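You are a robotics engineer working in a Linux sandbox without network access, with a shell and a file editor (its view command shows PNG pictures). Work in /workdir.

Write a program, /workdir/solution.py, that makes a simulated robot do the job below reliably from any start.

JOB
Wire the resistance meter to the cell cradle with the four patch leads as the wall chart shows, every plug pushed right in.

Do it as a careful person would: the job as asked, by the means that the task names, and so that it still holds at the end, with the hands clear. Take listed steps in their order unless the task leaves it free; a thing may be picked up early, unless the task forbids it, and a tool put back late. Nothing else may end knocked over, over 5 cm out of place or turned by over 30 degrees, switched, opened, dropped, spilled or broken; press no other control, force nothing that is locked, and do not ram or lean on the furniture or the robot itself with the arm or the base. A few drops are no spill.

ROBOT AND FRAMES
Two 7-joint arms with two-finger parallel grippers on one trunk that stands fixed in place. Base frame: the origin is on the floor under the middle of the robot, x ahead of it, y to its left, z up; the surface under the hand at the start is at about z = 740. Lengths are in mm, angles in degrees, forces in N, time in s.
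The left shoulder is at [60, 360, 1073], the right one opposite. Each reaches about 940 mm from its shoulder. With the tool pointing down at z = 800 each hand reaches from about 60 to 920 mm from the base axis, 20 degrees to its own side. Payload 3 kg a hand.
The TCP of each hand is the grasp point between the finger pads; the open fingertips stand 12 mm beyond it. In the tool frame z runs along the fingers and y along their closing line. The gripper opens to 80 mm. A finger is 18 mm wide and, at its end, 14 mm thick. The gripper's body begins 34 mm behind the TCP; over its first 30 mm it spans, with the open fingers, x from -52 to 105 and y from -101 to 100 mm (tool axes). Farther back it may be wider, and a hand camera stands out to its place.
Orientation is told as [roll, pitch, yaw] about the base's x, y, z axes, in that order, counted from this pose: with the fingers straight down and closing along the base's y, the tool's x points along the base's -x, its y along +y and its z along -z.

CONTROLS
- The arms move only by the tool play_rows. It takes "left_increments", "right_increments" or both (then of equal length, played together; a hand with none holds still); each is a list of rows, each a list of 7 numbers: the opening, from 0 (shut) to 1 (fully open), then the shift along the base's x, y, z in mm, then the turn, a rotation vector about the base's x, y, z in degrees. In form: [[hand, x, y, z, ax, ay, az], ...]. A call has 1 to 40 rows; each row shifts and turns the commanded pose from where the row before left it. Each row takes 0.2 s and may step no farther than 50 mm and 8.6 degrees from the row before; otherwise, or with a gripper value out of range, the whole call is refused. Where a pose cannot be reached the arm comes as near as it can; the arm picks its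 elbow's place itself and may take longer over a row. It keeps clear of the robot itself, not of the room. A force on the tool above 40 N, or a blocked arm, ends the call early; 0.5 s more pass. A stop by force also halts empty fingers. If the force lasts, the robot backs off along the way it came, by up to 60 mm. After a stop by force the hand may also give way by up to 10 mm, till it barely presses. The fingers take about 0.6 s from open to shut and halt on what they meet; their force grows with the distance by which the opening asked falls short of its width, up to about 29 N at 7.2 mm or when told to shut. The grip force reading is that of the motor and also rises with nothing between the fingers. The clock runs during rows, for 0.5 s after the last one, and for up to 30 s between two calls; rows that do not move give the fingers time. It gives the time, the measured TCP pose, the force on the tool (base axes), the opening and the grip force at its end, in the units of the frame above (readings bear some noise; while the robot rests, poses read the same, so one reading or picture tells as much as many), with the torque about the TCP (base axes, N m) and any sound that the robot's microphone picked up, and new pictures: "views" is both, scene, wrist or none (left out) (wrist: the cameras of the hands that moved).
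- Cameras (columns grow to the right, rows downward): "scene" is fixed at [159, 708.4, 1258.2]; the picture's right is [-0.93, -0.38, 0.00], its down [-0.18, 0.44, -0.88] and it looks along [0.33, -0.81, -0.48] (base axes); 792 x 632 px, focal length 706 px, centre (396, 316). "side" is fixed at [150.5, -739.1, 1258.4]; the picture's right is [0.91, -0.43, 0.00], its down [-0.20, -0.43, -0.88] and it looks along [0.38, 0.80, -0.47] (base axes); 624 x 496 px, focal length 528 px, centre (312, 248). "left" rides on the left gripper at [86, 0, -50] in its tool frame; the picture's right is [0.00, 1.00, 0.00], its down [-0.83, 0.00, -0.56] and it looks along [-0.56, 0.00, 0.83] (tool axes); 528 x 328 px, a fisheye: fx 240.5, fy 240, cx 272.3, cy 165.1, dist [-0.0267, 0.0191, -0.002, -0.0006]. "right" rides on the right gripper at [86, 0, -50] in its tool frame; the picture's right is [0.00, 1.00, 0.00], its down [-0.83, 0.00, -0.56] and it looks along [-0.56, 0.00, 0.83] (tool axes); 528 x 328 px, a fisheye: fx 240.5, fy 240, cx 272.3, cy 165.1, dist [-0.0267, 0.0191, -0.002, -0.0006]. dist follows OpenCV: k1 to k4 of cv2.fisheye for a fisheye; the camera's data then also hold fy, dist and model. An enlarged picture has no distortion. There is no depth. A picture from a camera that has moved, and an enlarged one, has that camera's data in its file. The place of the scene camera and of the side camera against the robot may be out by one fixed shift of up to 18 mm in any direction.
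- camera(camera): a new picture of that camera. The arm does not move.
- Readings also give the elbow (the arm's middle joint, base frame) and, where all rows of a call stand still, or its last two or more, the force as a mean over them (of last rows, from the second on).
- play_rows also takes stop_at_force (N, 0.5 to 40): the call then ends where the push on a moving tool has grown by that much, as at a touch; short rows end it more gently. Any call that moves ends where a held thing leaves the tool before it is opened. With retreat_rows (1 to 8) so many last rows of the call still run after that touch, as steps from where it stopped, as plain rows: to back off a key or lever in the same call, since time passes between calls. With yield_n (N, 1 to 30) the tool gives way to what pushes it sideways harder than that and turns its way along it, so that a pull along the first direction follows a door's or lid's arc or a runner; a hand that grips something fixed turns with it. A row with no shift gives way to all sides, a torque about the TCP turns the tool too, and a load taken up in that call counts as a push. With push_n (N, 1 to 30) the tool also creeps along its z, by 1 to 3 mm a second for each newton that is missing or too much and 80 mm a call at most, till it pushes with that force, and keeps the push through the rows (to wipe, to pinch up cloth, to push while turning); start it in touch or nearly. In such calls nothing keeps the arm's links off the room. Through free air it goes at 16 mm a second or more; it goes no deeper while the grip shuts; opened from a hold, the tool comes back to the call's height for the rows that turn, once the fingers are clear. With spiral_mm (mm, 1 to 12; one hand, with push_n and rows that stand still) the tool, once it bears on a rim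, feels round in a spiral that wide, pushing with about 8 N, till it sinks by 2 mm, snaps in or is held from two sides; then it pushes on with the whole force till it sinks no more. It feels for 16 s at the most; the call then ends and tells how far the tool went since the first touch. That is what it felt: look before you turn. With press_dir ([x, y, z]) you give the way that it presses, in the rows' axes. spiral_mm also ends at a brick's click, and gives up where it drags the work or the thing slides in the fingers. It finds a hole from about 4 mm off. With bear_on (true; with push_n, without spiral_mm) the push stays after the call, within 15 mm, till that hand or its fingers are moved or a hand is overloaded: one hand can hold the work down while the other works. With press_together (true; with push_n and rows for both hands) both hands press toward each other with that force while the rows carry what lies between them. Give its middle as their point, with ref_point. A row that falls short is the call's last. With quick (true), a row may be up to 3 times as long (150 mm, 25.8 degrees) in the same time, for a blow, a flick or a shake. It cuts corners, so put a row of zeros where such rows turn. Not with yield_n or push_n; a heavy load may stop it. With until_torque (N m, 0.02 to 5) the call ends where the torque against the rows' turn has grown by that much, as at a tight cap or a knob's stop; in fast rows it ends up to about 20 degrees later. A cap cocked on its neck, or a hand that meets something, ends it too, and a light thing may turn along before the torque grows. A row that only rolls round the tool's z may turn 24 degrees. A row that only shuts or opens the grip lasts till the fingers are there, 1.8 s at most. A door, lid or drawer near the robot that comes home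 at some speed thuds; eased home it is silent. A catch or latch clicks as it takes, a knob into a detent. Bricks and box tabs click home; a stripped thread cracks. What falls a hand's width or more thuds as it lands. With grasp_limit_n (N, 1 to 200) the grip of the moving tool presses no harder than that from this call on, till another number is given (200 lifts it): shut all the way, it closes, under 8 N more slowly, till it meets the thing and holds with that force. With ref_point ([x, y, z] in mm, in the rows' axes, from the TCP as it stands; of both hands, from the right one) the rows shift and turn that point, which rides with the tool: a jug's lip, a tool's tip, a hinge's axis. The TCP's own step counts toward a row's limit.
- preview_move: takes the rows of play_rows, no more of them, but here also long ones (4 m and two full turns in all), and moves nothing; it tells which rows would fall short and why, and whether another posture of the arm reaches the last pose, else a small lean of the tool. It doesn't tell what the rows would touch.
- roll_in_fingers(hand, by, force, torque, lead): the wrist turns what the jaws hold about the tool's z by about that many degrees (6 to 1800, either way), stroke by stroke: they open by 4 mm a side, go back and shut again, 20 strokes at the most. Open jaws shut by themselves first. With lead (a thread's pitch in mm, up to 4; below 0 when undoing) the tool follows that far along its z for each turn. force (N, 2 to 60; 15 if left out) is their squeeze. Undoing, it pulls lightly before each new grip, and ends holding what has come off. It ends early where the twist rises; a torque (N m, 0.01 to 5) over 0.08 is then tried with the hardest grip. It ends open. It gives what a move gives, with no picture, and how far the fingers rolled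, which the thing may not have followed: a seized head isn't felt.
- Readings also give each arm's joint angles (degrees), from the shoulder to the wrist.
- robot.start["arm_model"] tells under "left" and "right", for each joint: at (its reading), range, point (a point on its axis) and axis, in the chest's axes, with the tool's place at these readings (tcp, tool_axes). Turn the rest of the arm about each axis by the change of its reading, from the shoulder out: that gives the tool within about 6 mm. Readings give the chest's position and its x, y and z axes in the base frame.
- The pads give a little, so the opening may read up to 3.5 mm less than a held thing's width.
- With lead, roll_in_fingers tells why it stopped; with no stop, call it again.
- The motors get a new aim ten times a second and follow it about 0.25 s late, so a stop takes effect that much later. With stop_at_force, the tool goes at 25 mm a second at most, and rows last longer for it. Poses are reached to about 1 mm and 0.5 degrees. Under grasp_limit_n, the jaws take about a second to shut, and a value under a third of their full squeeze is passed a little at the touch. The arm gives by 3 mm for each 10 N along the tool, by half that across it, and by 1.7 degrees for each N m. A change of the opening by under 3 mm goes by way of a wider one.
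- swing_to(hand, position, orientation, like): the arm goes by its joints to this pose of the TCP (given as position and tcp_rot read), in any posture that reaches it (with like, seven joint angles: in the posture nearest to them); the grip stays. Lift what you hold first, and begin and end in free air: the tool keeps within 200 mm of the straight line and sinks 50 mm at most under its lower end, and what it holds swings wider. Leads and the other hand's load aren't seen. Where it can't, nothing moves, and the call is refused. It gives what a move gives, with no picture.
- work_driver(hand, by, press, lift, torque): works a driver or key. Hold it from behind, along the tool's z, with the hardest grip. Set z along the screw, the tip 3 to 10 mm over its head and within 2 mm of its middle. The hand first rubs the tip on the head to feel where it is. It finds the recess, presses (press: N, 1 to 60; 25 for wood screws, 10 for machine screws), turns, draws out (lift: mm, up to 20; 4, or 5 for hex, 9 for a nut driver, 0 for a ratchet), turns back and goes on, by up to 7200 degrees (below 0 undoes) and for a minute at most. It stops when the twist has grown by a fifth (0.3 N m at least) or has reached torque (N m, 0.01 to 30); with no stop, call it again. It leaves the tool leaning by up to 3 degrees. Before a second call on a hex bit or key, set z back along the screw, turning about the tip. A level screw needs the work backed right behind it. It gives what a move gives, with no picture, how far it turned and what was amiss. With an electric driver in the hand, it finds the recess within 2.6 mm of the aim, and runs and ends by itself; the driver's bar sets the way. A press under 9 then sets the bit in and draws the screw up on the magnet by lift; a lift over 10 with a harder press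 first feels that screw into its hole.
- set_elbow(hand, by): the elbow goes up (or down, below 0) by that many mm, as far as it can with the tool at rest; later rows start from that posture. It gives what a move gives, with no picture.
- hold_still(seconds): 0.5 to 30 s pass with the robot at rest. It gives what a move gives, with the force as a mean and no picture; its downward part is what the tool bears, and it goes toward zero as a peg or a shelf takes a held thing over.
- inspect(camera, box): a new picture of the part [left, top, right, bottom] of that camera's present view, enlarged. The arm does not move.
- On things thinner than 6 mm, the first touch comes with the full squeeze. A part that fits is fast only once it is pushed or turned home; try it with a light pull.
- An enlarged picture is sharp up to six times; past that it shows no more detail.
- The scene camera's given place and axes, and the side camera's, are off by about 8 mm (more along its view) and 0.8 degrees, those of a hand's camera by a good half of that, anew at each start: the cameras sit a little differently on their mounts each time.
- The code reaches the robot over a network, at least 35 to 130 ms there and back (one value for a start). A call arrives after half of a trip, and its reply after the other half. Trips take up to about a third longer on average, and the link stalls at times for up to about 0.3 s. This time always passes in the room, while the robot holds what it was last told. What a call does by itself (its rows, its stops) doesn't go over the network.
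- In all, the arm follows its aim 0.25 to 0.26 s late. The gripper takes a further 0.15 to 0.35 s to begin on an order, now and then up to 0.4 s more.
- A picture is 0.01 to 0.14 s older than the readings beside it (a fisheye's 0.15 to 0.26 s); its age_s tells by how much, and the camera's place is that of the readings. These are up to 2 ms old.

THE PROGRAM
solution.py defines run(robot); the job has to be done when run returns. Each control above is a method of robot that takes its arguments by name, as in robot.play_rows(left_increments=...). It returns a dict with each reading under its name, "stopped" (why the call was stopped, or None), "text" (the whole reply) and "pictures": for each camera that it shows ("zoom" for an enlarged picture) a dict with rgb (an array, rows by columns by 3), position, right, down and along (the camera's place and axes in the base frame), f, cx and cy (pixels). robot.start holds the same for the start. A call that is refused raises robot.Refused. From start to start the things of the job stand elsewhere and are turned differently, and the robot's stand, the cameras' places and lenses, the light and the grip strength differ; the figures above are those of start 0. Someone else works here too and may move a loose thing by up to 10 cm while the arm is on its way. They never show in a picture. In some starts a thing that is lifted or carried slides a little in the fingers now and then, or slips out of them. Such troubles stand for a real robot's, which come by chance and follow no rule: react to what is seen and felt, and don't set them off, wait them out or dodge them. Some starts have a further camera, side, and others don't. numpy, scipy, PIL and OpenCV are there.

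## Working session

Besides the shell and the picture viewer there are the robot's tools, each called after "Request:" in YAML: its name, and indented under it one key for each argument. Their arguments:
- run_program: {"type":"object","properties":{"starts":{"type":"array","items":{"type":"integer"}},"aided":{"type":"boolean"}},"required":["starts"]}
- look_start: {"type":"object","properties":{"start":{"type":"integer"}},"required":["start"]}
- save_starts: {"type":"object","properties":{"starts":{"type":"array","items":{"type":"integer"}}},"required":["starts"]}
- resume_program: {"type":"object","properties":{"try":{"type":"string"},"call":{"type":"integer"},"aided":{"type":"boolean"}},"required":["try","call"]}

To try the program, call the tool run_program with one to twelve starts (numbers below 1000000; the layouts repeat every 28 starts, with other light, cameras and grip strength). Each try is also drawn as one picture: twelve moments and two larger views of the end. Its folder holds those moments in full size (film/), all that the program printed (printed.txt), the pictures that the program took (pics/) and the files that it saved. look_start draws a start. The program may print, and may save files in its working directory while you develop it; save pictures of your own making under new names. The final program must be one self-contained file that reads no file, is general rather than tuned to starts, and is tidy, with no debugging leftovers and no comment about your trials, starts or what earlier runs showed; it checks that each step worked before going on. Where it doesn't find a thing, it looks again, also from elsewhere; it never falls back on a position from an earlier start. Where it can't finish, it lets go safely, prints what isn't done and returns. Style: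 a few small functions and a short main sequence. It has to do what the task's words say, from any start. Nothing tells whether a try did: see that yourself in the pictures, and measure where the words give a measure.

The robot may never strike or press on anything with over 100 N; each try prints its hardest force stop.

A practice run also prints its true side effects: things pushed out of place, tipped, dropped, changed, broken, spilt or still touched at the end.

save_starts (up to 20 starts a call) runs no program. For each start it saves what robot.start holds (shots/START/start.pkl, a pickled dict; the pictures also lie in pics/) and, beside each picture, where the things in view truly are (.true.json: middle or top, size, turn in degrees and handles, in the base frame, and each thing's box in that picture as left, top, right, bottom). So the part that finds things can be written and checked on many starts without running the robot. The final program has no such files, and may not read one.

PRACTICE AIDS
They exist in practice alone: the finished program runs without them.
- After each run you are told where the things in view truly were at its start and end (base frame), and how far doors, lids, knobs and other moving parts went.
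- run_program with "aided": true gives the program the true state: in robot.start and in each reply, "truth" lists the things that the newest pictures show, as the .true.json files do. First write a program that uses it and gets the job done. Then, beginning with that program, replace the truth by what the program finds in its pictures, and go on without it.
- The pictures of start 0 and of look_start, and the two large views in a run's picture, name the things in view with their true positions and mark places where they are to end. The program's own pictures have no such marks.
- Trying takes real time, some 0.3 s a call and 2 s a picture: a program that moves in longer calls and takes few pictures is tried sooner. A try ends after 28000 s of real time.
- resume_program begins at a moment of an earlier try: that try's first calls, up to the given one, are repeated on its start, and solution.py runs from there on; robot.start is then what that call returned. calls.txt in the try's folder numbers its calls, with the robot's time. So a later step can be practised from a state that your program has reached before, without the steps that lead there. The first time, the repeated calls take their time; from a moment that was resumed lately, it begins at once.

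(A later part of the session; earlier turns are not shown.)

```bash
cd /workdir/dev; cat p2_box.py p3_see.py; cat build.sh lg.sh; ./build.sh; ls /workdir/runs | tail -15
```

```text
# ------------------------------------------------------ meter and cradle

SOCKET_HEIGHT = TABLE + 45
SOCKET_PLACES = np.array([54.0, 18.0, -18.0, -54.0])
BOX_DEPTH, BOX_HALF_WIDTH = 100.0, 90.0


class Box:
    """The meter or the cradle: the middle of its socket row, and its heading."""

    def __init__(self, name, height, lever, washer_tint):
        self.name, self.top = name, TABLE + height
        self.lever = lever  # how far behind the face a finger meets the box's highest part
        self.washer_tint = np.float32(washer_tint)
        self.middle, self.heading = None, 0.0

    def at(self, inward, leftward, height=None):
        """Points given in the box's own axes, from the middle of its face."""
        inward, leftward, z = np.broadcast_arrays(inward, leftward, height or self.middle[2])
        flat = inward[..., None] * towards(self.heading) + leftward[..., None] * towards(self.heading + 90)
        return flat + self.middle * [1, 1, 0] + z[..., None] * UP

    def outline(self, margin=0.0, height=TABLE):
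        back, half = BOX_DEPTH + margin, BOX_HALF_WIDTH + margin
        return self.at([-margin, -margin, back, back], [half, -half, -half, half], height)


def whitened(view):
    """The picture in units of the table's colour."""
    high, low = view.rgb.max(-1), view.rgb.min(-1)
    plain = low > 0.68 * high
    plain &= high > 0.7 * np.percentile(high[plain], 95)
    return view.rgb / np.median(view.rgb[plain], axis=0)


def largest_patch(mask):
    """The pixels (column, row) of a mask's largest connected part."""
    count, labels, stats, _ = cv2.connectedComponentsWithStats(mask.astype(np.uint8))
    if count < 2:
        return np.zeros((0, 2))
    return np.argwhere(labels == 1 + stats[1:, cv2.CC_STAT_AREA].argmax())[:, ::-1]


def spot_cradle(view, cradle):
    """Place the cradle roughly, by the teal cell on its top."""
    red, green, blue = whitened(view).transpose(2, 0, 1)
    patch = largest_patch((green > 1.6 * red) & (green > 0.85 * blue) & (green > 0.35) & (blue > 1.4 * red))
    if len(patch) < 300:
        return False
    points = view.on_level(patch, TABLE + 100)[:, :2]
    centre, size, angle = cv2.minAreaRect(points.astype(np.float32))
    cradle.heading = (angle + (90 if size[0] > size[1] else 0) + 90) % 180 - 90
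    cradle.middle = np.r_[centre, SOCKET_HEIGHT] - BOX_DEPTH / 2 * towards(cradle.heading)
    return 60 < max(size) < 85


def spot_meter(view, meter):
    """Place the meter roughly, by the green display on its face."""
    red, green, blue = cv2.blur(whitened(view), (5, 5)).transpose(2, 0, 1)
    patch = largest_patch((green > 1.03 * red) & (green > 1.1 * blue) & (green > 0.1) & (green < 0.7))
    if len(patch) < 800:
        return False
    meter.middle = view.on_level(patch.mean(0), TABLE + 90) * [1, 1, 0] + [0, -25, SOCKET_HEIGHT]
    return True


def washer_scores(view, box, inward, leftward, reach):
    """How much each place near a point of the face looks like a socket's washer; and the places."""
    down, right = np.mgrid[-reach[1] - 10:reach[1] + 10.1:0.25, -reach[0] - 10:reach[0] + 10.1:0.25]
    points = box.at(inward, leftward - right) - down[..., None] * UP
    face = cv2.GaussianBlur(view.sample(points) @ box.washer_tint, (0, 0), 1.5)
    radius = np.hypot(*np.mgrid[-10:10.1:0.25, -10:10.1:0.25])
    washer = np.interp(radius, [4.4, 5.5, 7.8, 8.9], [0, 1, 1, 0]).astype(np.float32)
    counted = ((radius > 4.3) & (radius < 10)).astype(np.float32)
    scores = cv2.matchTemplate(face, washer, cv2.TM_CCOEFF_NORMED, mask=counted)
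    return np.where(np.abs(scores) < 1, scores, 0), points[40:-40, 40:-40]


def peak(view, scores, points):
    """The best score and its pixel."""
    weights = np.maximum(scores - 0.9 * scores.max(), 1e-9)
    return np.r_[scores.max(), view.pixel(np.tensordot(weights, points, 2) / weights.sum())]


def find_socket(view, box, leftward):
    """The place of the socket near this point of the face, or None."""
    score, *pixel = peak(view, *washer_scores(view, box, 0, leftward, (7, 7)))
    return view.on_level(pixel, SOCKET_HEIGHT) if score > 0.5 else None


def socket_row(view, box, places, inward):
    """The scores and pixels of the best row of sockets on a face that stands that much farther back."""
    scores, points = washer_scores(view, box, inward, 0, (90, 35))
    spread = cv2.dilate(scores, np.ones((25, 33), np.uint8)) + 0.1 * scores
    total = sum(np.roll(spread, int(4 * place), axis=1) for place in places)[12:-12, 232:-232]
    row, column = np.unravel_index(total.argmax(), total.shape)
    windows = [np.s_[row:row + 25, column + 216 - int(4 * place):column + 249 - int(4 * place)] for place in places]
    return np.array([peak(view, scores[window], points[window]) for window in windows])


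def find_sockets(view, box, places):
    """Move the box to where the picture shows these open sockets; their pixels, or None."""
    rows = [socket_row(view, box, places, inward) for inward in range(-15, 16, 3)]
    best = max(rows, key=lambda row: row[:, 0].sum())
    if best[:, 0].min() < 0.6:
        return None
    sockets = view.on_level(best[:, 1:], SOCKET_HEIGHT)
    if len(places) > 2:
        box.heading = heading_of(sockets[0] - sockets[-1]) - 90
    box.middle = box.middle + (sockets - box.at(0, places)).mean(0)
    return best[:, 1:]


def fit_mount(arm, box, sightings):
    """Find the camera's mount error and the box's place from several sightings."""
    def misses(values):
        box.middle, box.heading = np.r_[values[6:8], SOCKET_HEIGHT], values[8]
        sockets = box.at(0, SOCKET_PLACES)
        seen = [View(view.picture, values[:6]).pixel(sockets) - pixels for view, pixels in sightings]
        return np.r_[np.ravel(seen), values[:3] / 20, values[3:6] / 2]

    fit = least_squares(misses, np.r_[arm.mount, box.middle[:2], box.heading], loss="soft_l1")
    arm.mount = fit.x[:6]
    return np.sqrt(np.mean(misses(fit.x) ** 2))


# -------------------------------------------------------- bench and leads

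CHROMA = {"red": (0.63, 0.03), "yellow": (0.18, 0.64), "blue": (-0.16, -0.39)}
PLUG_HEIGHT = TABLE + 6
PIN_LENGTH, PLUG_LENGTH, CABLE_LENGTH = 16.0, 40.0, 460.0
PLUG_SHAPE = ([-40.1, -40.0, -31.0, -28.0, 0.0], [1.9, 2.7, 3.3, 5.9, 5.9])
MAP_CORNER, MAP_SIZE = np.array([100, -700]), (800, 1400)


def paint(chart, corners, value):
    """Fill the hull of some places on a map of the bench, one cell a mm."""
    cells = np.round(np.asarray(corners)[:, :2] - MAP_CORNER)[:, ::-1].astype(np.int32)
    cv2.fillConvexPoly(chart, cv2.convexHull(np.ascontiguousarray(cells)), value)


def look_up(chart, points):
    cells = np.clip(points[..., :2] - MAP_CORNER, 0, np.subtract(MAP_SIZE, 1)).round().astype(int)
    return chart[cells[..., 0], cells[..., 1]]


class Bench:
    """What is known of the bench: the boxes, the free table top, the plugs set in."""

    def __init__(self):
        self.boxes = {"left": Box("meter", 115, 0, [-1, -1, -1]), "right": Box("cradle", 78, 35, [1, 0, -0.5])}
        self.front, self.left, self.right = 0.0, 700.0, -700.0
        self.plugged = set()
        self.missed, self.shifted = [], []  # the grasps that failed and the holds used since a plug last went in
        self.snagged = set()  # the leads that would not come along

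    def learn_edges(self, left_view, right_view):
        """Find the table's front and left edges, and where the pink parts tray begins."""
        white = cv2.blur(whitened(left_view), (3, 3))
        plain = (white.min(-1) > 0.6) & (white.min(-1) > 0.87 * white.max(-1))
        x, y = np.mgrid[150:450, 50:560]
        table = left_view.sample(np.dstack([x, y, np.full(x.shape, TABLE)]), plain.astype(np.uint8))
        table = cv2.morphologyEx(table, cv2.MORPH_CLOSE, np.ones((31, 9))) > 0
        self.front = np.median([x[~column, 0].max(initial=150) for column in table.T[:250]])
        self.left = np.median([y[0, 200:][~row].min(initial=560) for row in table[-80:, 200:]])
        red, green, blue = cv2.blur(whitened(right_view), (3, 3)).transpose(2, 0, 1)
        pink = (red > 1.35 * green) & (blue > 1.08 * green) & (green > 0.2)
        tray = largest_patch(cv2.morphologyEx(pink.astype(np.uint8), cv2.MORPH_OPEN, np.ones((5, 5))))
        if len(tray) > 300:
            self.right = right_view.on_level(tray, TABLE)[:, 1].max() + 4

    def holds(self, points, margin=0.0):
        """Whether points are over the free table top."""
        x, y = points[..., 0], points[..., 1]
        back = self.boxes["left"].middle[0] + BOX_DEPTH - 10
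        return (x > self.front + margin) & (x < back) & (y < self.left - margin) & (y > self.right + margin)

    def socket(self, hand, colour):
        """How far to the left of its box's middle a lead's socket is."""
        return SOCKET_PLACES[WIRING[colour][hand]]

    def open_sockets(self, hand):
        return np.array(sorted((self.socket(hand, c) for c in WIRING if (hand, c) not in self.plugged), reverse=True))

    def heights(self, margin, coming=None):
        """A map of how high things stand, with a margin all round; as if the coming lead were in."""
        chart = np.zeros(MAP_SIZE, np.float32)
        paint(chart, lattice([100, 900], [-700, self.right]), TABLE + 58)
        meter, cradle = self.boxes.values()
        paint(chart, meter.at([98, 98, 125, 125], [130, -380, -380, 130]), TABLE + 25)
        plugged = self.plugged | {(hand, coming) for hand in self.boxes if coming}
        if coming:
            loop = [box.at([0, -260], self.socket(hand, coming) + 10 * SIDE[hand]) for hand, box in self.boxes.items()]
            paint(chart, np.concatenate(loop), TABLE + 8)
        for hand, colour in plugged:
            place = self.socket(hand, colour)
            paint(chart, self.boxes[hand].at([0, 0, -45, -45], place + np.array([7, -7, -7, 7])), SOCKET_HEIGHT + 7)
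        for box in (meter, cradle):
            paint(chart, box.outline(2), box.top)
        paint(chart, cradle.at([28, 28, 72, 72], [62, -62, -62, 62]), TABLE + 112)
        return cv2.dilate(chart, np.ones((2 * margin + 1,) * 2)) + margin

    def open_top(self, view):
        """The pixels of a view that show the table's top or what lies loose on it."""
        places = view.on_level(np.indices(view.rgb.shape[1::-1]).T, TABLE + 2)
        seen = self.holds(places, 4).astype(np.uint8)
        solids = [np.r_[box.outline(2), box.outline(2, box.top + 1)] for box in self.boxes.values()]
        solids.append(self.boxes["right"].at(*lattice([28, 72], [-62, 62]).T, TABLE + 112))
        for hand, colour in self.plugged:
            inward, aside, up = lattice([0, -45], [-8, 8], [-8, 8]).T
            solids.append(self.boxes[hand].at(inward, self.socket(hand, colour) + aside) + up[:, None] * UP)
        for solid in solids + view.fingertips:
            if ((solid - view.origin) @ view.axes[:, 2]).min() > 5:
                cv2.fillConvexPoly(seen, cv2.convexHull(view.pixel(solid).round().astype(np.int32)), 0)
        return seen


def colour_masks(view):
    """For each lead, how surely each pixel has its colour; below zero on shiny pins."""
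    white = whitened(view)
    chroma, light = white[..., :2] - white[..., 1:], white.max(-1)
    per_mm = view.focal / (view.origin[2] - PLUG_HEIGHT)

    def without_streaks(width):
        return cv2.morphologyEx(light, cv2.MORPH_OPEN, np.ones((int(width * per_mm) | 1,) * 2))

    grey = np.abs(chroma).max(-1) < 0.05 + 0.1 * light
    masks = {"black": np.clip((0.52 - without_streaks(6)) / 0.2, 0, 1) * grey * (light < 0.62)}
    for colour, (a, b) in CHROMA.items():
        along, aside = (chroma @ [[a, -b], [b, a]] / (a * a + b * b)).transpose(2, 0, 1)
        masks[colour] = np.clip((along - 0.22) / 0.4, 0, 1) * (np.abs(aside) < 0.45 * along)
    shine = np.clip((light - without_streaks(7) - 0.1) / 0.25, 0, 1) * (light > 0.62) * (white.min(-1) > 0.7 * light)
    return {colour: np.float32(mask - 0.5 * shine) for colour, mask in masks.items()}


def plug_scores(view, mask, guesses, seated=False):
    """How well a level plug, lying or in a socket, fits the mask at each guess (x, y of its front, heading)."""
    along, aside = lattice(np.arange(-43.5, -10 if seated else 14), np.arange(-9.5, 10)).T
    inside = np.clip(np.interp(along, *PLUG_SHAPE) - np.abs(aside) + 0.5, 0, 1) * (along < 0)
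    pin = (along > 0) & (np.abs(aside) < 2)
    weights = (inside - 0.7 * (1 - inside) * (along < 5) - 3 * pin) / inside.sum()
    height = SOCKET_HEIGHT if seated else PLUG_HEIGHT
    turn = np.exp(1j * np.radians(guesses[:, 2:]))
    flat = guesses[:, :1] + 1j * guesses[:, 1:2] + turn * (along + 1j * aside)
    return view.sample(np.dstack([flat.real, flat.imag, np.full(flat.shape, height)]), mask) @ weights


def on_plug(pose, back):
    """The point on a lying plug's axis that far behind the barrel's front."""
    return np.r_[pose[:2], PLUG_HEIGHT] - back * towards(pose[2])


def match_plug(view, mask, guesses):
    """The best plug pose starting from the guesses, and its score."""
    for size in (2.0, 1.0, 1.0, 0.5, 0.25, 0.0):
        scores = plug_scores(view, mask, guesses)
        best = guesses[scores.argmax()]
        guesses = best + size * lattice([-1, 0, 1], [-1, 0, 1], [-4, -2, 0, 2, 4])
    return best, scores.max()


def find_plugs(view, mask):
    """All plugs in a lead's mask, as (pose, score)."""
    pixel_size = (view.origin[2] - PLUG_HEIGHT) / view.focal
    thick = cv2.GaussianBlur(mask, (0, 0), 3.5 / pixel_size)
    found = []
    for _ in range(5):
        row, column = np.unravel_index(thick.argmax(), thick.shape)
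        if thick[row, column] < 0.55:
            break
        cv2.circle(thick, (int(column), int(row)), int(24 / pixel_size), 0, -1)
        spot = view.on_level([column, row], PLUG_HEIGHT)
        guesses = np.array([[*(spot + ahead * towards(heading))[:2], heading]
                            for heading in range(-180, 180, 10) for ahead in range(4, 25, 4)])
        first = match_plug(view, mask, guesses)
        second = match_plug(view, mask, guesses[np.abs(wrap(guesses[:, 2] - first[0][2])) > 120])
        pose, score = max(first, second, key=lambda plug: plug[1])
        if score > 0.65:
            found.append((pose, score))
    return found


def cheapest_way(cost, first, last):
    """The cells of the cheapest way between two cells of a cost map."""
    number = np.arange(cost.size).reshape(cost.shape)
    pairs = [(number[1:], number[:-1], 1), (number[:, 1:], number[:, :-1], 1),
             (number[1:, 1:], number[:-1, :-1], 1.41), (number[1:, :-1], number[:-1, 1:], 1.41)]
    one, other, length = (np.concatenate([np.broadcast_to(pair[i], pair[0].shape).ravel() for pair in pairs])
                          for i in range(3))
    graph = coo_matrix((length * (cost.flat[one] + cost.flat[other]), (one, other)), (cost.size,) * 2)
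    _, before = dijkstra(graph, False, number[tuple(last)], return_predecessors=True)
    way = [number[tuple(first)]]
    while before[way[-1]] >= 0:
        way.append(before[way[-1]])
    return np.column_stack(np.unravel_index(way, cost.shape))


def lengths_along(points):
    return np.r_[0, np.linalg.norm(np.diff(points, axis=0), axis=1).cumsum()][:len(points)]


class Lead:
    """A lead as seen: its loose plugs by the hand they are for, and its cable from left to right."""

    def __init__(self, colour, ends, plugs, cable):
        self.colour, self.ends, self.plugs, self.cable = colour, ends, plugs, cable

    def body(self):
        """Points along the lead: x, y, the radius and how far it stands above the table."""
        parts = [np.c_[self.cable[:, :2], np.full(len(self.cable), 2.0), self.cable[:, 2] + 2 - TABLE]]
        for pose in self.plugs.values():
            for back in range(-16, 41, 2):
                radius = 6 if 0 <= back <= 28 else 3
                parts.append([[*on_plug(pose, back)[:2], radius, radius + 6]])
        return np.concatenate(parts)


class Sight:
    """The leads as some views show them."""

    def __init__(self, views, bench):
        self.bench, self.views = bench, views
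        self.seen = [bench.open_top(view) for view in views]
        self.masks = [colour_masks(view) for view in views]

    def plugs(self, colour):
        """The poses of a lead's loose plugs, the surest first."""
        found = [plug for view, masks, seen in zip(self.views, self.masks, self.seen)
                 for plug in find_plugs(view, masks[colour] * seen)]
        poses = []
        for pose, _ in sorted(found, key=lambda plug: -plug[1]):
            if all(np.linalg.norm(on_plug(pose, 14) - on_plug(other, 14)) > 20 for other in poses):
                poses.append(pose)
        return poses

    def nearest_view(self, point):
        return int(np.argmin([np.linalg.norm(view.origin - point) for view in self.views]))

    def sticks_out(self, hand, colour):
        """How far a plug in its socket stands from being right in; None if there is none."""
        box, place = self.bench.boxes[hand], self.bench.socket(hand, colour)
        index = self.nearest_view(box.middle)
        outs, asides, turns = lattice(np.arange(-6, 18, 0.5), np.arange(-4, 5), [-5, 0, 5]).T
        guesses = np.c_[box.at(-outs, place + asides)[:, :2], box.heading + turns]
        scores = plug_scores(self.views[index], self.masks[index][colour], guesses, seated=True)
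        return outs[scores.argmax()] if scores.max() > 0.35 else None

    def cable(self, colour, first, last):
        """The course of a cable between two places; where it is hidden it is taken as straight."""
        x, y = np.mgrid[self.bench.front - 40:self.bench.boxes["left"].middle[0] + 110:2, -560:600:2]
        grid = np.dstack([x, y, np.full(x.shape, TABLE + 2)])
        cost, nearest = np.full(x.shape, 3.0), np.full(x.shape, np.inf)
        for view, masks, seen in zip(self.views, self.masks, self.seen):
            own = view.sample(grid, masks[colour])
            other = view.sample(grid, np.max(list(masks.values()), axis=0))
            distance = np.linalg.norm(grid - view.origin, axis=-1)
            better = (view.sample(grid, seen) > 0) & (distance < nearest)
            cost[better] = np.minimum(np.interp(own, [0.2, 0.8], [30, 1]), np.interp(other, [0.2, 0.8], [30, 5]))[better]
            nearest[better] = distance[better]
        ends = np.clip((np.array([first, last]) - grid[0, 0])[:, :2] / 2, 0, np.subtract(x.shape, 1)).round().astype(int)
        way = grid[tuple(cheapest_way(cost, *ends).T)]
        return cv2.blur(way, (1, 7), borderType=cv2.BORDER_REPLICATE)

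    def lead(self, colour):
        """A lead with as many of its loose plugs as are to be seen, and its cable if all are."""
        ends = [hand for hand in SIDE if (hand, colour) not in self.bench.plugged]
        poses = sorted(self.plugs(colour)[:len(ends)], key=lambda pose: -pose[1])
        if len(poses) < len(ends):
            return Lead(colour, ends, {nearer_hand(pose): pose for pose in poses}, np.zeros((0, 3)))
        plugs = dict(zip(ends, poses))
        tails = [on_plug(plugs[hand], PLUG_LENGTH) if hand in plugs
                 else box.at(-PLUG_LENGTH, self.bench.socket(hand, colour)) for hand, box in self.bench.boxes.items()]
        cable = self.cable(colour, *(self.at_height(tail, TABLE + 2) for tail in tails))
        rises = [np.interp(away, [0, 25] if hand in plugs else [30, 190], [tail[2], TABLE + 2])
                 for hand, tail, away in zip(SIDE, tails, (lengths_along(cable), lengths_along(cable[::-1])[::-1]))]
        return Lead(colour, ends, plugs, np.array([*map(self.at_height, cable, np.max(rises, axis=0))]))

    def at_height(self, point, height):
        """The place at this height that lies on the same line of sight as the point."""
        eye = self.views[self.nearest_view(point)].origin
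        return eye + (point - eye) * (height - eye[2]) / (point[2] - eye[2])
#!/bin/bash
cd /workdir/dev; cat p1_core.py p2_box.py p3_see.py p4_plan.py p5_act.py > prog.py
if [ "$1" = final ]; then cp prog.py ../solution.py; else cat prog.py $1 rec.py > ../solution.py; fi
python3 -m pyflakes prog.py 2>/dev/null; python3 -c "import ast;ast.parse(open('../solution.py').read())"
#!/bin/bash
# lg.sh RUN : steps of a run
grep -E '^(==|>>|Trace|  File|[A-Za-z]*Error)' /workdir/runs/$1/log.txt | grep -v -E '>> (outs|cell|push .* True)|let_go' | sed -e 's/, /,/g' -e 's/^== //' -e 's/hold//' -e 's/\.\.\[.*\]$//' | cut -c1-130
022_start17
022_start18
022_start6
023_start1
023_start10
023_start11
023_start13
023_start14
023_start15
023_start17
023_start18
023_start3
023_start4
023_start7
023_start9
```

Request:
run_program:
  starts: [3,7,15,14,17,10,11,4,0,2,16,19]
  aided: true

```text
start 3: the program ran to its end; ended at 668 s after 297 calls; force stops 1, the hardest at 40 N; side effects: none; picture: runs/024_start3/film.png
truly, at the start (base frame, mm): red patch lead middle [418.0, -80.0, 745.0]; red banana plug middle [380.0, 173.0, 746.0], turned -4.0 degrees; red banana plug middle [463.0, -334.0, 746.0], turned -169.0 degrees; yellow patch lead middle [409.0, 15.0, 742.0]; yellow banana plug middle [426.0, 270.0, 746.0], turned 2.0 degrees; yellow banana plug middle [403.0, -241.0, 746.0], turned 7.0 degrees; blue patch lead middle [428.0, -51.0, 744.0]; blue banana plug middle [443.0, 197.0, 746.0], turned 7.0 degrees; blue banana plug middle [430.0, -298.0, 746.0], turned 14.0 degrees; black patch lead middle [347.0, -69.0, 742.0]; black banana plug middle [343.0, 190.0, 746.0], turned 0.0 degrees; black banana plug middle [346.0, -328.0, 746.0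], turned 0.0 degrees; resistance meter middle [535.0, 70.0, 797.0], turned -90.0 degrees; cell cradle middle [535.0, -180.0, 795.0], turned -90.0 degrees; blue relay middle [513.0, -443.0, 773.0], turned -90.0 degrees; blue relay middle [463.0, -443.0, 773.0], turned -90.0 degrees
truly, at the end (base frame, mm): red patch lead middle [380.0, -46.0, 761.0]; red banana plug middle [474.0, 124.0, 785.0], turned -90.0 degrees; red banana plug middle [474.0, -234.0, 785.0], turned -89.0 degrees; yellow patch lead middle [405.0, -54.0, 757.0]; yellow banana plug middle [474.0, 88.0, 785.0], turned -90.0 degrees; yellow banana plug middle [474.0, -198.0, 785.0], turned 91.0 degrees; blue patch lead middle [346.0, -72.0, 764.0]; blue banana plug middle [474.0, 52.0, 785.0], turned -90.0 degrees; blue banana plug middle [474.0, -162.0, 785.0], turned -90.0 degrees; black patch lead middle [340.0, -68.0, 761.0]; black banana plug middle [474.0, 16.0, 785.0], turned -90.0 degrees; black banana plug middle [474.0, -126.0, 785.0], turned 91.0 degrees; cell cradle middle [535.0, -180.0, 795.0], turned -90.0 degrees; resistance meter middle [535.0, 70.0, 797.0], turned -90.0 degrees; red blade fuse middle [420.0, -443.0, 765.0], turned -90.0 degrees; orange blade fuse middle [383.0, -443.0, 765.0], turned -90.0 degrees

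start 7: the program ran to its end; ended at 703 s after 298 calls; force stops 0; side effects: none; picture: runs/024_start7/film.png
truly, at the start (base frame, mm): red patch lead middle [443.0, 31.0, 742.0]; red banana plug middle [499.0, 283.0, 746.0], turned -12.0 degrees; red banana plug middle [380.0, -219.0, 746.0], turned -13.0 degrees; yellow patch lead middle [366.0, 57.0, 742.0]; yellow banana plug middle [406.0, 313.0, 746.0], turned -9.0 degrees; yellow banana plug middle [321.0, -198.0, 746.0], turned -9.0 degrees; blue patch lead middle [454.0, 62.0, 744.0]; blue banana plug middle [454.0, 318.0, 746.0], turned 2.0 degrees; blue banana plug middle [456.0, -186.0, 746.0], turned -22.0 degrees; black patch lead middle [462.0, -85.0, 743.0]; black banana plug middle [442.0, 168.0, 746.0], turned 6.0 degrees; black banana plug middle [456.0, -342.0, 746.0], turned 0.0 degrees; resistance meter middle [535.0, 70.0, 797.0], turned -90.0 degrees; cell cradle middle [535.0, -180.0, 795.0], turned -90.0 degrees; blue relay middle [513.0, -443.0, 773.0], turned -90.0 degrees; blue relay middle [463.0, -443.0, 773.0], turned -90.0 degrees
truly, at the end (base frame, mm): red patch lead middle [382.0, -53.0, 757.0]; red banana plug middle [474.0, 124.0, 785.0], turned -90.0 degrees; red banana plug middle [474.0, -234.0, 785.0], turned -89.0 degrees; yellow patch lead middle [368.0, -69.0, 759.0]; yellow banana plug middle [474.0, 88.0, 785.0], turned -90.0 degrees; yellow banana plug middle [474.0, -198.0, 785.0], turned -90.0 degrees; blue patch lead middle [374.0, -80.0, 758.0]; blue banana plug middle [474.0, 52.0, 785.0], turned -90.0 degrees; blue banana plug middle [474.0, -162.0, 785.0], turned -90.0 degrees; black patch lead middle [349.0, -91.0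, 761.0]; black banana plug middle [474.0, 16.0, 785.0], turned 90.0 degrees; black banana plug middle [474.0, -126.0, 785.0], turned 90.0 degrees; cell cradle middle [535.0, -180.0, 795.0], turned -90.0 degrees; resistance meter middle [535.0, 70.0, 797.0], turned -90.0 degrees; red blade fuse middle [420.0, -443.0, 765.0], turned -90.0 degrees; blue relay middle [463.0, -443.0, 773.0], turned -90.0 degrees

start 15: the program ran to its end; ended at 591 s after 257 calls; force stops 0; side effects: none; picture: runs/024_start15/film.png
truly, at the start (base frame, mm): red patch lead middle [389.0, -67.0, 744.0]; red banana plug middle [389.0, 191.0, 746.0], turned -1.0 degrees; red banana plug middle [391.0, -325.0, 746.0], turned 0.0 degrees; yellow patch lead middle [307.0, 14.0, 742.0]; yellow banana plug middle [293.0, 272.0, 746.0], turned 3.0 degrees; yellow banana plug middle [318.0, -245.0, 746.0], turned 3.0 degrees; blue patch lead middle [408.0, 78.0, 743.0]; blue banana plug middle [395.0, 335.0, 746.0], turned 3.0 degrees; blue banana plug middle [418.0, -179.0, 746.0], turned 2.0 degrees; black patch lead middle [345.0, -97.0, 742.0]; black banana plug middle [339.0, 162.0, 746.0], turned 1.0 degrees; black banana plug middle [346.0, -356.0, 746.0], turned 1.0 degrees; cell cradle middle [535.0, -180.0, 795.0], turned -90.0 degrees; blue relay middle [463.0, -443.0, 773.0], turned -90.0 degrees; blue relay middle [513.0, -443.0, 773.0], turned -90.0 degrees; red blade fuse middle [420.0, -443.0, 765.0], turned -90.0 degrees
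truly, at the end (base frame, mm): red patch lead middle [398.0, -64.0, 763.0]; red banana plug middle [474.0, 124.0, 785.0], turned -90.0 degrees; red banana plug middle [475.0, -234.0, 785.0], turned 91.0 degrees; yellow patch lead middle [383.0, -76.0, 761.0]; yellow banana plug middle [474.0, 88.0, 785.0], turned -89.0 degrees; yellow banana plug middle [474.0, -198.0, 785.0], turned 91.0 degrees; blue patch lead middle [383.0, -68.0, 759.0]; blue banana plug middle [474.0, 52.0, 785.0], turned -90.0 degrees; blue banana plug middle [475.0, -162.0, 785.0], turned -88.0 degrees; black patch lead middle [360.0, -89.0, 761.0]; black banana plug middle [474.0, 16.0, 785.0], turned -90.0 degrees; black banana plug middle [475.0, -126.0, 785.0], turned 91.0 degrees; cell cradle middle [536.0, -180.0, 795.0], turned -90.0 degrees; resistance meter middle [535.0, 70.0, 797.0], turned -90.0 degrees; red blade fuse middle [420.0, -443.0, 765.0], turned -90.0 degrees; blue relay middle [463.0, -443.0, 773.0], turned -90.0 degrees

start 14: the program ran to its end; ended at 666 s after 305 calls; force stops 0; side effects: none; picture: runs/024_start14/film.png
truly, at the start (base frame, mm): red patch lead middle [402.0, 22.0, 742.0]; red banana plug middle [416.0, 281.0, 746.0], turned -4.0 degrees; red banana plug middle [384.0, -236.0, 746.0], turned -4.0 degrees; yellow patch lead middle [313.0, 49.0, 742.0]; yellow banana plug middle [333.0, 307.0, 746.0], turned -5.0 degrees; yellow banana plug middle [288.0, -209.0, 746.0], turned -5.0 degrees; blue patch lead middle [416.0, -63.0, 742.0]; blue banana plug middle [431.0, 196.0, 746.0], turned -4.0 degrees; blue banana plug middle [397.0, -321.0, 746.0], turned -4.0 degrees; black patch lead middle [329.0,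 -45.0, 742.0]; black banana plug middle [364.0, 211.0, 746.0], turned -8.0 degrees; black banana plug middle [291.0, -302.0, 746.0], turned -8.0 degrees; cell cradle middle [508.0, -175.0, 795.0], turned -89.0 degrees; resistance meter middle [535.0, 70.0, 797.0], turned -90.0 degrees; blue relay middle [513.0, -443.0, 773.0], turned -90.0 degrees; blue relay middle [463.0, -443.0, 773.0], turned -90.0 degrees
truly, at the end (base frame, mm): red patch lead middle [383.0, -42.0, 759.0]; red banana plug middle [474.0, 124.0, 785.0], turned -90.0 degrees; red banana plug middle [474.0, -228.0, 785.0], turned -93.0 degrees; yellow patch lead middle [371.0, -52.0, 760.0]; yellow banana plug middle [474.0, 88.0, 785.0], turned -90.0 degrees; yellow banana plug middle [474.0, -192.0, 785.0], turned 92.0 degrees; blue patch lead middle [428.0, -79.0, 757.0]; blue banana plug middle [474.0, 52.0, 785.0], turned -91.0 degrees; blue banana plug middle [475.0, -156.0, 785.0], turned -89.0 degrees; black patch lead middle [357.0, -76.0, 760.0]; black banana plug middle [474.0, 16.0, 785.0], turned -89.0 degrees; black banana plug middle [475.0, -120.0, 785.0], turned -92.0 degrees; cell cradle middle [536.0, -174.0, 795.0], turned -90.0 degrees; resistance meter middle [535.0, 70.0, 797.0], turned -90.0 degrees; red blade fuse middle [420.0, -443.0, 765.0], turned -90.0 degrees; orange blade fuse middle [383.0, -443.0, 765.0], turned -90.0 degrees

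start 17: the program ran to its end; ended at 775 s after 321 calls; force stops 0; side effects: none; picture: runs/024_start17/film.png
truly, at the start (base frame, mm): red patch lead middle [421.0, 86.0, 742.0]; red banana plug middle [442.0, 344.0, 746.0], turned -5.0 degrees; red banana plug middle [396.0, -172.0, 746.0], turned -5.0 degrees; yellow patch lead middle [355.0, 120.0, 742.0]; yellow banana plug middle [397.0, 373.0, 746.0], turned -9.0 degrees; yellow banana plug middle [320.0, -133.0, 746.0], turned -1.0 degrees; blue patch lead middle [468.0, -62.0, 743.0]; blue banana plug middle [400.0, 183.0, 746.0], turned 27.0 degrees; blue banana plug middle [499.0, -318.0, 746.0], turned 6.0 degrees; black patch lead middle [309.0, -1.0, 744.0]; black banana plug middle [338.0, 249.0, 746.0], turned -1.0 degrees; black banana plug middle [306.0, -248.0, 746.0], turned 17.0 degrees; cell cradle middle [493.0, -127.0, 795.0], turned -90.0 degrees; resistance meter middle [535.0, 120.0, 797.0], turned -90.0 degrees; blue relay middle [513.0, -393.0, 773.0], turned -90.0 degrees; blue relay middle [463.0, -393.0, 773.0], turned -90.0 degrees
truly, at the end (base frame, mm): red patch lead middle [399.0, -4.0, 768.0]; red banana plug middle [474.0, 174.0, 785.0], turned -89.0 degrees; red banana plug middle [475.0, -180.0, 785.0], turned 90.0 degrees; yellow patch lead middle [383.0, -19.0, 761.0]; yellow banana plug middle [474.0, 138.0, 785.0], turned -89.0 degrees; yellow banana plug middle [472.0, -143.0, 785.0], turned 87.0 degrees; blue patch lead middle [345.0, 3.0, 762.0]; blue banana plug middle [474.0, 102.0, 785.0], turned 89.0 degrees; blue banana plug middle [474.0, -108.0, 785.0], turned 90.0 degrees; black patch lead middle [416.0, -66.0, 768.0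]; black banana plug middle [474.0, 66.0, 785.0], turned -89.0 degrees; black banana plug middle [474.0, -72.0, 785.0], turned 91.0 degrees; resistance meter middle [535.0, 120.0, 797.0], turned -90.0 degrees; cell cradle middle [536.0, -126.0, 795.0], turned -90.0 degrees; red blade fuse middle [420.0, -393.0, 765.0], turned -90.0 degrees; orange blade fuse middle [383.0, -393.0, 765.0], turned -90.0 degrees

start 10: the program ran to its end; ended at 577 s after 238 calls; force stops 0; side effects: none; picture: runs/024_start10/film.png
truly, at the start (base frame, mm): red patch lead middle [397.0, 25.0, 742.0]; red banana plug middle [385.0, 284.0, 746.0], turned 2.0 degrees; red banana plug middle [404.0, -234.0, 746.0], turned 2.0 degrees; yellow patch lead middle [304.0, 13.0, 742.0]; yellow banana plug middle [291.0, 271.0, 746.0], turned 2.0 degrees; yellow banana plug middle [312.0, -246.0, 746.0], turned 2.0 degrees; blue patch lead middle [444.0, -30.0, 742.0]; blue banana plug middle [449.0, 229.0, 746.0], turned -1.0 degrees; blue banana plug middle [436.0, -289.0, 746.0], turned -1.0 degrees; black patch lead middle [355.0, 31.0, 742.0]; black banana plug middle [336.0, 289.0, 746.0], turned 4.0 degrees; black banana plug middle [371.0, -228.0, 746.0], turned 4.0 degrees; resistance meter middle [535.0, 70.0, 797.0], turned -90.0 degrees; cell cradle middle [534.0, -186.0, 795.0], turned -90.0 degrees; blue relay middle [513.0, -443.0, 773.0], turned -90.0 degrees; blue relay middle [463.0, -443.0, 773.0], turned -90.0 degrees
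truly, at the end (base frame, mm): red patch lead middle [387.0, -49.0, 758.0]; red banana plug middle [474.0, 124.0, 785.0], turned -89.0 degrees; red banana plug middle [474.0, -240.0, 785.0], turned -90.0 degrees; yellow patch lead middle [360.0, -65.0, 757.0]; yellow banana plug middle [474.0, 88.0, 785.0], turned -88.0 degrees; yellow banana plug middle [474.0, -204.0, 785.0], turned 91.0 degrees; blue patch lead middle [369.0, -38.0, 762.0]; blue banana plug middle [474.0, 52.0, 785.0], turned -90.0 degrees; blue banana plug middle [474.0, -168.0, 785.0], turned 91.0 degrees; black patch lead middle [376.0, -44.0, 764.0]; black banana plug middle [474.0, 16.0, 785.0], turned -87.0 degrees; black banana plug middle [474.0, -132.0, 785.0], turned -91.0 degrees; cell cradle middle [536.0, -186.0, 795.0], turned -90.0 degrees; resistance meter middle [535.0, 70.0, 797.0], turned -90.0 degrees; red blade fuse middle [420.0, -443.0, 765.0], turned -90.0 degrees; blue relay middle [463.0, -443.0, 773.0], turned -90.0 degrees

start 11: the program ran to its end; ended at 743 s after 313 calls; force stops 0; side effects: none; picture: runs/024_start11/film.png
truly, at the start (base frame, mm): red patch lead middle [358.0, 16.0, 742.0]; red banana plug middle [342.0, 274.0, 746.0], turned 3.0 degrees; red banana plug middle [371.0, -243.0, 746.0], turned 3.0 degrees; yellow patch lead middle [282.0, -77.0, 742.0]; yellow banana plug middle [275.0, 182.0, 746.0], turned 1.0 degrees; yellow banana plug middle [285.0, -336.0, 746.0], turned 1.0 degrees; blue patch lead middle [452.0, 37.0, 742.0]; blue banana plug middle [486.0, 293.0, 746.0], turned -8.0 degrees; blue banana plug middle [414.0, -220.0, 746.0], turned -8.0 degrees; black patch lead middle [472.0, -37.0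, 742.0]; black banana plug middle [492.0, 220.0, 747.0], turned 11.0 degrees; black banana plug middle [448.0, -296.0, 746.0], turned -5.0 degrees; cell cradle middle [514.0, -152.0, 795.0], turned -90.0 degrees; blue relay middle [513.0, -443.0, 773.0], turned -90.0 degrees; blue relay middle [463.0, -443.0, 773.0], turned -90.0 degrees; red blade fuse middle [420.0, -443.0, 765.0], turned -90.0 degrees
truly, at the end (base frame, mm): red patch lead middle [376.0, -60.0, 759.0]; red banana plug middle [470.0, 122.0, 785.0], turned -88.0 degrees; red banana plug middle [475.0, -206.0, 785.0], turned 92.0 degrees; yellow patch lead middle [353.0, -25.0, 758.0]; yellow banana plug middle [471.0, 86.0, 785.0], turned -88.0 degrees; yellow banana plug middle [474.0, -169.0, 785.0], turned 91.0 degrees; blue patch lead middle [358.0, -80.0, 764.0]; blue banana plug middle [471.0, 50.0, 785.0], turned -89.0 degrees; blue banana plug middle [475.0, -134.0, 785.0], turned 92.0 degrees; black patch lead middle [395.0, -11.0, 761.0]; black banana plug middle [472.0, 14.0, 785.0], turned -60.0 degrees; black banana plug middle [474.0, -98.0, 785.0], turned 91.0 degrees; cell cradle middle [536.0, -151.0, 795.0], turned -90.0 degrees; resistance meter middle [532.0, 69.0, 797.0], turned -89.0 degrees; orange blade fuse middle [383.0, -443.0, 765.0], turned -90.0 degrees; red blade fuse middle [420.0, -443.0, 765.0], turned -90.0 degrees

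start 4: the program ran to its end; ended at 594 s after 245 calls; force stops 1, the hardest at 40 N; side effects: none; picture: runs/024_start4/film.png
truly, at the start (base frame, mm): red patch lead middle [400.0, -89.0, 743.0]; red banana plug middle [388.0, 168.0, 746.0], turned 1.0 degrees; red banana plug middle [399.0, -348.0, 746.0], turned -178.0 degrees; yellow patch lead middle [309.0, -26.0, 742.0]; yellow banana plug middle [296.0, 233.0, 746.0], turned 2.0 degrees; yellow banana plug middle [317.0, -285.0, 746.0], turned 2.0 degrees; blue patch lead middle [420.0, -16.0, 742.0]; blue banana plug middle [414.0, 240.0, 746.0], turned -3.0 degrees; blue banana plug middle [410.0, -273.0, 746.0], turned 1.0 degrees; black patch lead middle [415.0, 49.0, 743.0]; black banana plug middle [466.0, 302.0, 746.0], turned -10.0 degrees; black banana plug middle [350.0, -201.0, 746.0], turned -13.0 degrees; resistance meter middle [535.0, 70.0, 797.0], turned -90.0 degrees; cell cradle middle [535.0, -180.0, 795.0], turned -90.0 degrees; blue relay middle [463.0, -443.0, 773.0], turned -90.0 degrees; blue relay middle [513.0, -443.0, 773.0], turned -90.0 degrees
truly, at the end (base frame, mm): red patch lead middle [390.0, -68.0, 757.0]; red banana plug middle [474.0, 124.0, 785.0], turned -90.0 degrees; red banana plug middle [474.0, -234.0, 785.0], turned -92.0 degrees; yellow patch lead middle [357.0, -64.0, 759.0]; yellow banana plug middle [474.0, 88.0, 785.0], turned -89.0 degrees; yellow banana plug middle [474.0, -198.0, 785.0], turned 91.0 degrees; blue patch lead middle [348.0, -75.0, 764.0]; blue banana plug middle [474.0, 52.0, 785.0], turned -91.0 degrees; blue banana plug middle [474.0, -162.0, 785.0], turned -90.0 degrees; black patch lead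 middle [396.0, 6.0, 762.0]; black banana plug middle [474.0, 16.0, 785.0], turned -90.0 degrees; black banana plug middle [474.0, -126.0, 785.0], turned 89.0 degrees; cell cradle middle [535.0, -180.0, 795.0], turned -90.0 degrees; resistance meter middle [535.0, 70.0, 797.0], turned -90.0 degrees; red blade fuse middle [420.0, -443.0, 765.0], turned -90.0 degrees; blue relay middle [463.0, -443.0, 773.0], turned -90.0 degrees

start 0: the program ran to its end; ended at 593 s after 256 calls; force stops 0; side effects: none; picture: runs/024_start0/film.png
truly, at the start (base frame, mm): red patch lead middle [390.0, 22.0, 742.0]; red banana plug middle [343.0, 276.0, 746.0], turned 10.0 degrees; red banana plug middle [433.0, -234.0, 746.0], turned 10.0 degrees; yellow patch lead middle [340.0, -73.0, 742.0]; yellow banana plug middle [325.0, 185.0, 746.0], turned 3.0 degrees; yellow banana plug middle [351.0, -332.0, 746.0], turned 3.0 degrees; blue patch lead middle [477.0, 42.0, 744.0]; blue banana plug middle [466.0, 298.0, 746.0], turned 2.0 degrees; blue banana plug middle [470.0, -216.0, 746.0], turned -1.0 degrees; black patch lead middle [456.0, -55.0, 742.0]; black banana plug middle [458.0, 199.0, 746.0], turned -3.0 degrees; black banana plug middle [440.0, -311.0, 746.0], turned -8.0 degrees; resistance meter middle [585.0, 70.0, 797.0], turned -90.0 degrees; cell cradle middle [585.0, -180.0, 795.0], turned -90.0 degrees; blue relay middle [563.0, -443.0, 773.0], turned -90.0 degrees; blue relay middle [513.0, -443.0, 773.0], turned -90.0 degrees
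truly, at the end (base frame, mm): red patch lead middle [428.0, -55.0, 758.0]; red banana plug middle [524.0, 124.0, 785.0], turned -89.0 degrees; red banana plug middle [525.0, -234.0, 785.0], turned 91.0 degrees; yellow patch lead middle [410.0, -41.0, 757.0]; yellow banana plug middle [524.0, 88.0, 785.0], turned -89.0 degrees; yellow banana plug middle [524.0, -198.0, 785.0], turned 91.0 degrees; blue patch lead middle [477.0, -65.0, 774.0]; blue banana plug middle [524.0, 53.0, 785.0], turned -91.0 degrees; blue banana plug middle [524.0, -162.0, 785.0], turned -1.0 degrees; black patch lead middle [449.0, -22.0, 760.0]; black banana plug middle [524.0, 17.0, 785.0], turned -90.0 degrees; black banana plug middle [524.0, -126.0, 785.0], turned 91.0 degrees; cell cradle middle [586.0, -180.0, 795.0], turned -90.0 degrees; resistance meter middle [585.0, 70.0, 797.0], turned -90.0 degrees; orange blade fuse middle [433.0, -443.0, 765.0], turned -90.0 degrees; red blade fuse middle [470.0, -443.0, 765.0], turned -90.0 degrees

start 2: the program ran to its end; ended at 1370 s after 742 calls; force stops 1, the hardest at 40 N; side effects: none; picture: runs/024_start2/film.png
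truly, at the start (base frame, mm): red patch lead middle [354.0, 74.0, 742.0]; red banana plug middle [304.0, 327.0, 746.0], turned -1.0 degrees; red banana plug middle [380.0, -178.0, 746.0], turned -14.0 degrees; yellow patch lead middle [294.0, -15.0, 742.0]; yellow banana plug middle [296.0, 243.0, 746.0], turned 0.0 degrees; yellow banana plug middle [289.0, -275.0, 746.0], turned -1.0 degrees; blue patch lead middle [431.0, -47.0, 742.0]; blue banana plug middle [443.0, 212.0, 746.0], turned -3.0 degrees; blue banana plug middle [415.0, -306.0, 746.0], turned -3.0 degrees; black patch lead middle [335.0, 63.0, 744.0]; black banana plug middle [378.0, 316.0, 746.0], turned -5.0 degrees; black banana plug middle [265.0, -186.0, 746.0], turned 163.0 degrees; cell cradle middle [516.0, -117.0, 795.0], turned -90.0 degrees; resistance meter middle [535.0, 120.0, 797.0], turned -90.0 degrees; blue relay middle [513.0, -393.0, 773.0], turned -90.0 degrees; blue relay middle [463.0, -393.0, 773.0], turned -90.0 degrees
truly, at the end (base frame, mm): red patch lead middle [393.0, 64.0, 773.0]; red banana plug middle [464.0, 246.0, 785.0], turned -120.0 degrees; red banana plug middle [440.0, -154.0, 785.0], turned -90.0 degrees; yellow patch lead middle [370.0, 74.0, 787.0]; yellow banana plug middle [444.0, 217.0, 785.0], turned -123.0 degrees; yellow banana plug middle [439.0, -119.0, 785.0], turned 93.0 degrees; blue patch lead middle [330.0, 91.0, 762.0]; blue banana plug middle [424.0, 186.0, 785.0], turned -124.0 degrees; blue banana plug middle [438.0, -82.0, 785.0], turned -89.0 degrees; black patch lead middle [301.0, 81.0, 774.0]; black banana plug middle [404.0, 156.0, 785.0], turned -124.0 degrees; black banana plug middle [432.0, -46.0, 785.0], turned 90.0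 degrees; resistance meter middle [485.0, 167.0, 797.0], turned -124.0 degrees; cell cradle middle [500.0, -99.0, 795.0], turned -88.0 degrees; red blade fuse middle [420.0, -393.0, 765.0], turned -90.0 degrees; blue relay middle [463.0, -393.0, 773.0], turned -90.0 degrees

start 16: the program ran to its end; ended at 701 s after 299 calls; force stops 0; side effects: none; picture: runs/024_start16/film.png
truly, at the start (base frame, mm): red patch lead middle [400.0, 10.0, 742.0]; red banana plug middle [402.0, 268.0, 746.0], turned -1.0 degrees; red banana plug middle [394.0, -249.0, 746.0], turned -1.0 degrees; yellow patch lead middle [292.0, -66.0, 742.0]; yellow banana plug middle [285.0, 193.0, 746.0], turned 1.0 degrees; yellow banana plug middle [296.0, -325.0, 746.0], turned 1.0 degrees; blue patch lead middle [460.0, -94.0, 742.0]; blue banana plug middle [430.0, 163.0, 746.0], turned 6.0 degrees; blue banana plug middle [486.0, -352.0, 746.0], turned 6.0 degrees; black patch lead middle [337.0, -15.0, 742.0]; black banana plug middle [330.0, 244.0, 746.0], turned 1.0 degrees; black banana plug middle [340.0, -274.0, 746.0], turned 1.0 degrees; resistance meter middle [535.0, 70.0, 797.0], turned -90.0 degrees; cell cradle middle [509.0, -147.0, 795.0], turned -92.0 degrees; blue relay middle [463.0, -443.0, 773.0], turned -90.0 degrees; blue relay middle [513.0, -443.0, 773.0], turned -90.0 degrees
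truly, at the end (base frame, mm): red patch lead middle [366.0, -36.0, 758.0]; red banana plug middle [474.0, 124.0, 785.0], turned -89.0 degrees; red banana plug middle [474.0, -202.0, 785.0], turned -91.0 degrees; yellow patch lead middle [350.0, -48.0, 760.0]; yellow banana plug middle [474.0, 88.0, 785.0], turned -90.0 degrees; yellow banana plug middle [474.0, -166.0, 785.0], turned 91.0 degrees; blue patch lead middle [344.0, -55.0, 760.0]; blue banana plug middle [474.0, 52.0, 785.0], turned -92.0 degrees; blue banana plug middle [472.0, -130.0, 785.0], turned 91.0 degrees; black patch lead middle [355.0, -64.0, 760.0]; black banana plug middle [474.0, 16.0, 785.0], turned -90.0 degrees; black banana plug middle [474.0, -94.0, 785.0], turned -91.0 degrees; cell cradle middle [535.0, -148.0, 795.0], turned -90.0 degrees; resistance meter middle [535.0, 70.0, 797.0], turned -90.0 degrees; red blade fuse middle [420.0, -443.0, 765.0], turned -90.0 degrees; blue relay middle [463.0, -443.0, 773.0], turned -90.0 degrees

start 19: the program ran to its end; ended at 667 s after 273 calls; force stops 0; side effects: none; picture: runs/024_start19/film.png
truly, at the start (base frame, mm): red patch lead middle [394.0, 41.0, 742.0]; red banana plug middle [377.0, 299.0, 746.0], turned 3.0 degrees; red banana plug middle [407.0, -218.0, 746.0], turned 3.0 degrees; yellow patch lead middle [300.0, 0.0, 742.0]; yellow banana plug middle [306.0, 252.0, 746.0], turned 3.0 degrees; yellow banana plug middle [326.0, -246.0, 746.0], turned 1.0 degrees; blue patch lead middle [442.0, -82.0, 742.0]; blue banana plug middle [456.0, 176.0, 746.0], turned -3.0 degrees; blue banana plug middle [425.0, -341.0, 746.0], turned -3.0 degrees; black patch lead middle [330.0, -73.0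, 743.0]; black banana plug middle [355.0, 184.0, 746.0], turned -7.0 degrees; black banana plug middle [292.0, -329.0, 746.0], turned -6.0 degrees; resistance meter middle [535.0, 70.0, 797.0], turned -90.0 degrees; cell cradle middle [535.0, -180.0, 795.0], turned -90.0 degrees; blue relay middle [513.0, -443.0, 773.0], turned -90.0 degrees; blue relay middle [463.0, -443.0, 773.0], turned -90.0 degrees
truly, at the end (base frame, mm): red patch lead middle [375.0, -63.0, 764.0]; red banana plug middle [474.0, 124.0, 785.0], turned -90.0 degrees; red banana plug middle [474.0, -234.0, 785.0], turned -90.0 degrees; yellow patch lead middle [358.0, -68.0, 759.0]; yellow banana plug middle [474.0, 88.0, 785.0], turned -88.0 degrees; yellow banana plug middle [474.0, -198.0, 785.0], turned 91.0 degrees; blue patch lead middle [356.0, -81.0, 762.0]; blue banana plug middle [474.0, 52.0, 785.0], turned 91.0 degrees; blue banana plug middle [474.0, -162.0, 785.0], turned 90.0 degrees; black patch lead middle [345.0, -76.0, 756.0]; black banana plug middle [474.0, 16.0, 785.0], turned -89.0 degrees; black banana plug middle [474.0, -126.0, 785.0], turned 92.0 degrees; cell cradle middle [536.0, -180.0, 795.0], turned -90.0 degrees; resistance meter middle [535.0, 70.0, 797.0], turned -90.0 degrees; red blade fuse middle [420.0, -443.0, 765.0], turned -90.0 degrees; blue relay middle [463.0, -443.0, 773.0], turned -90.0 degrees
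```

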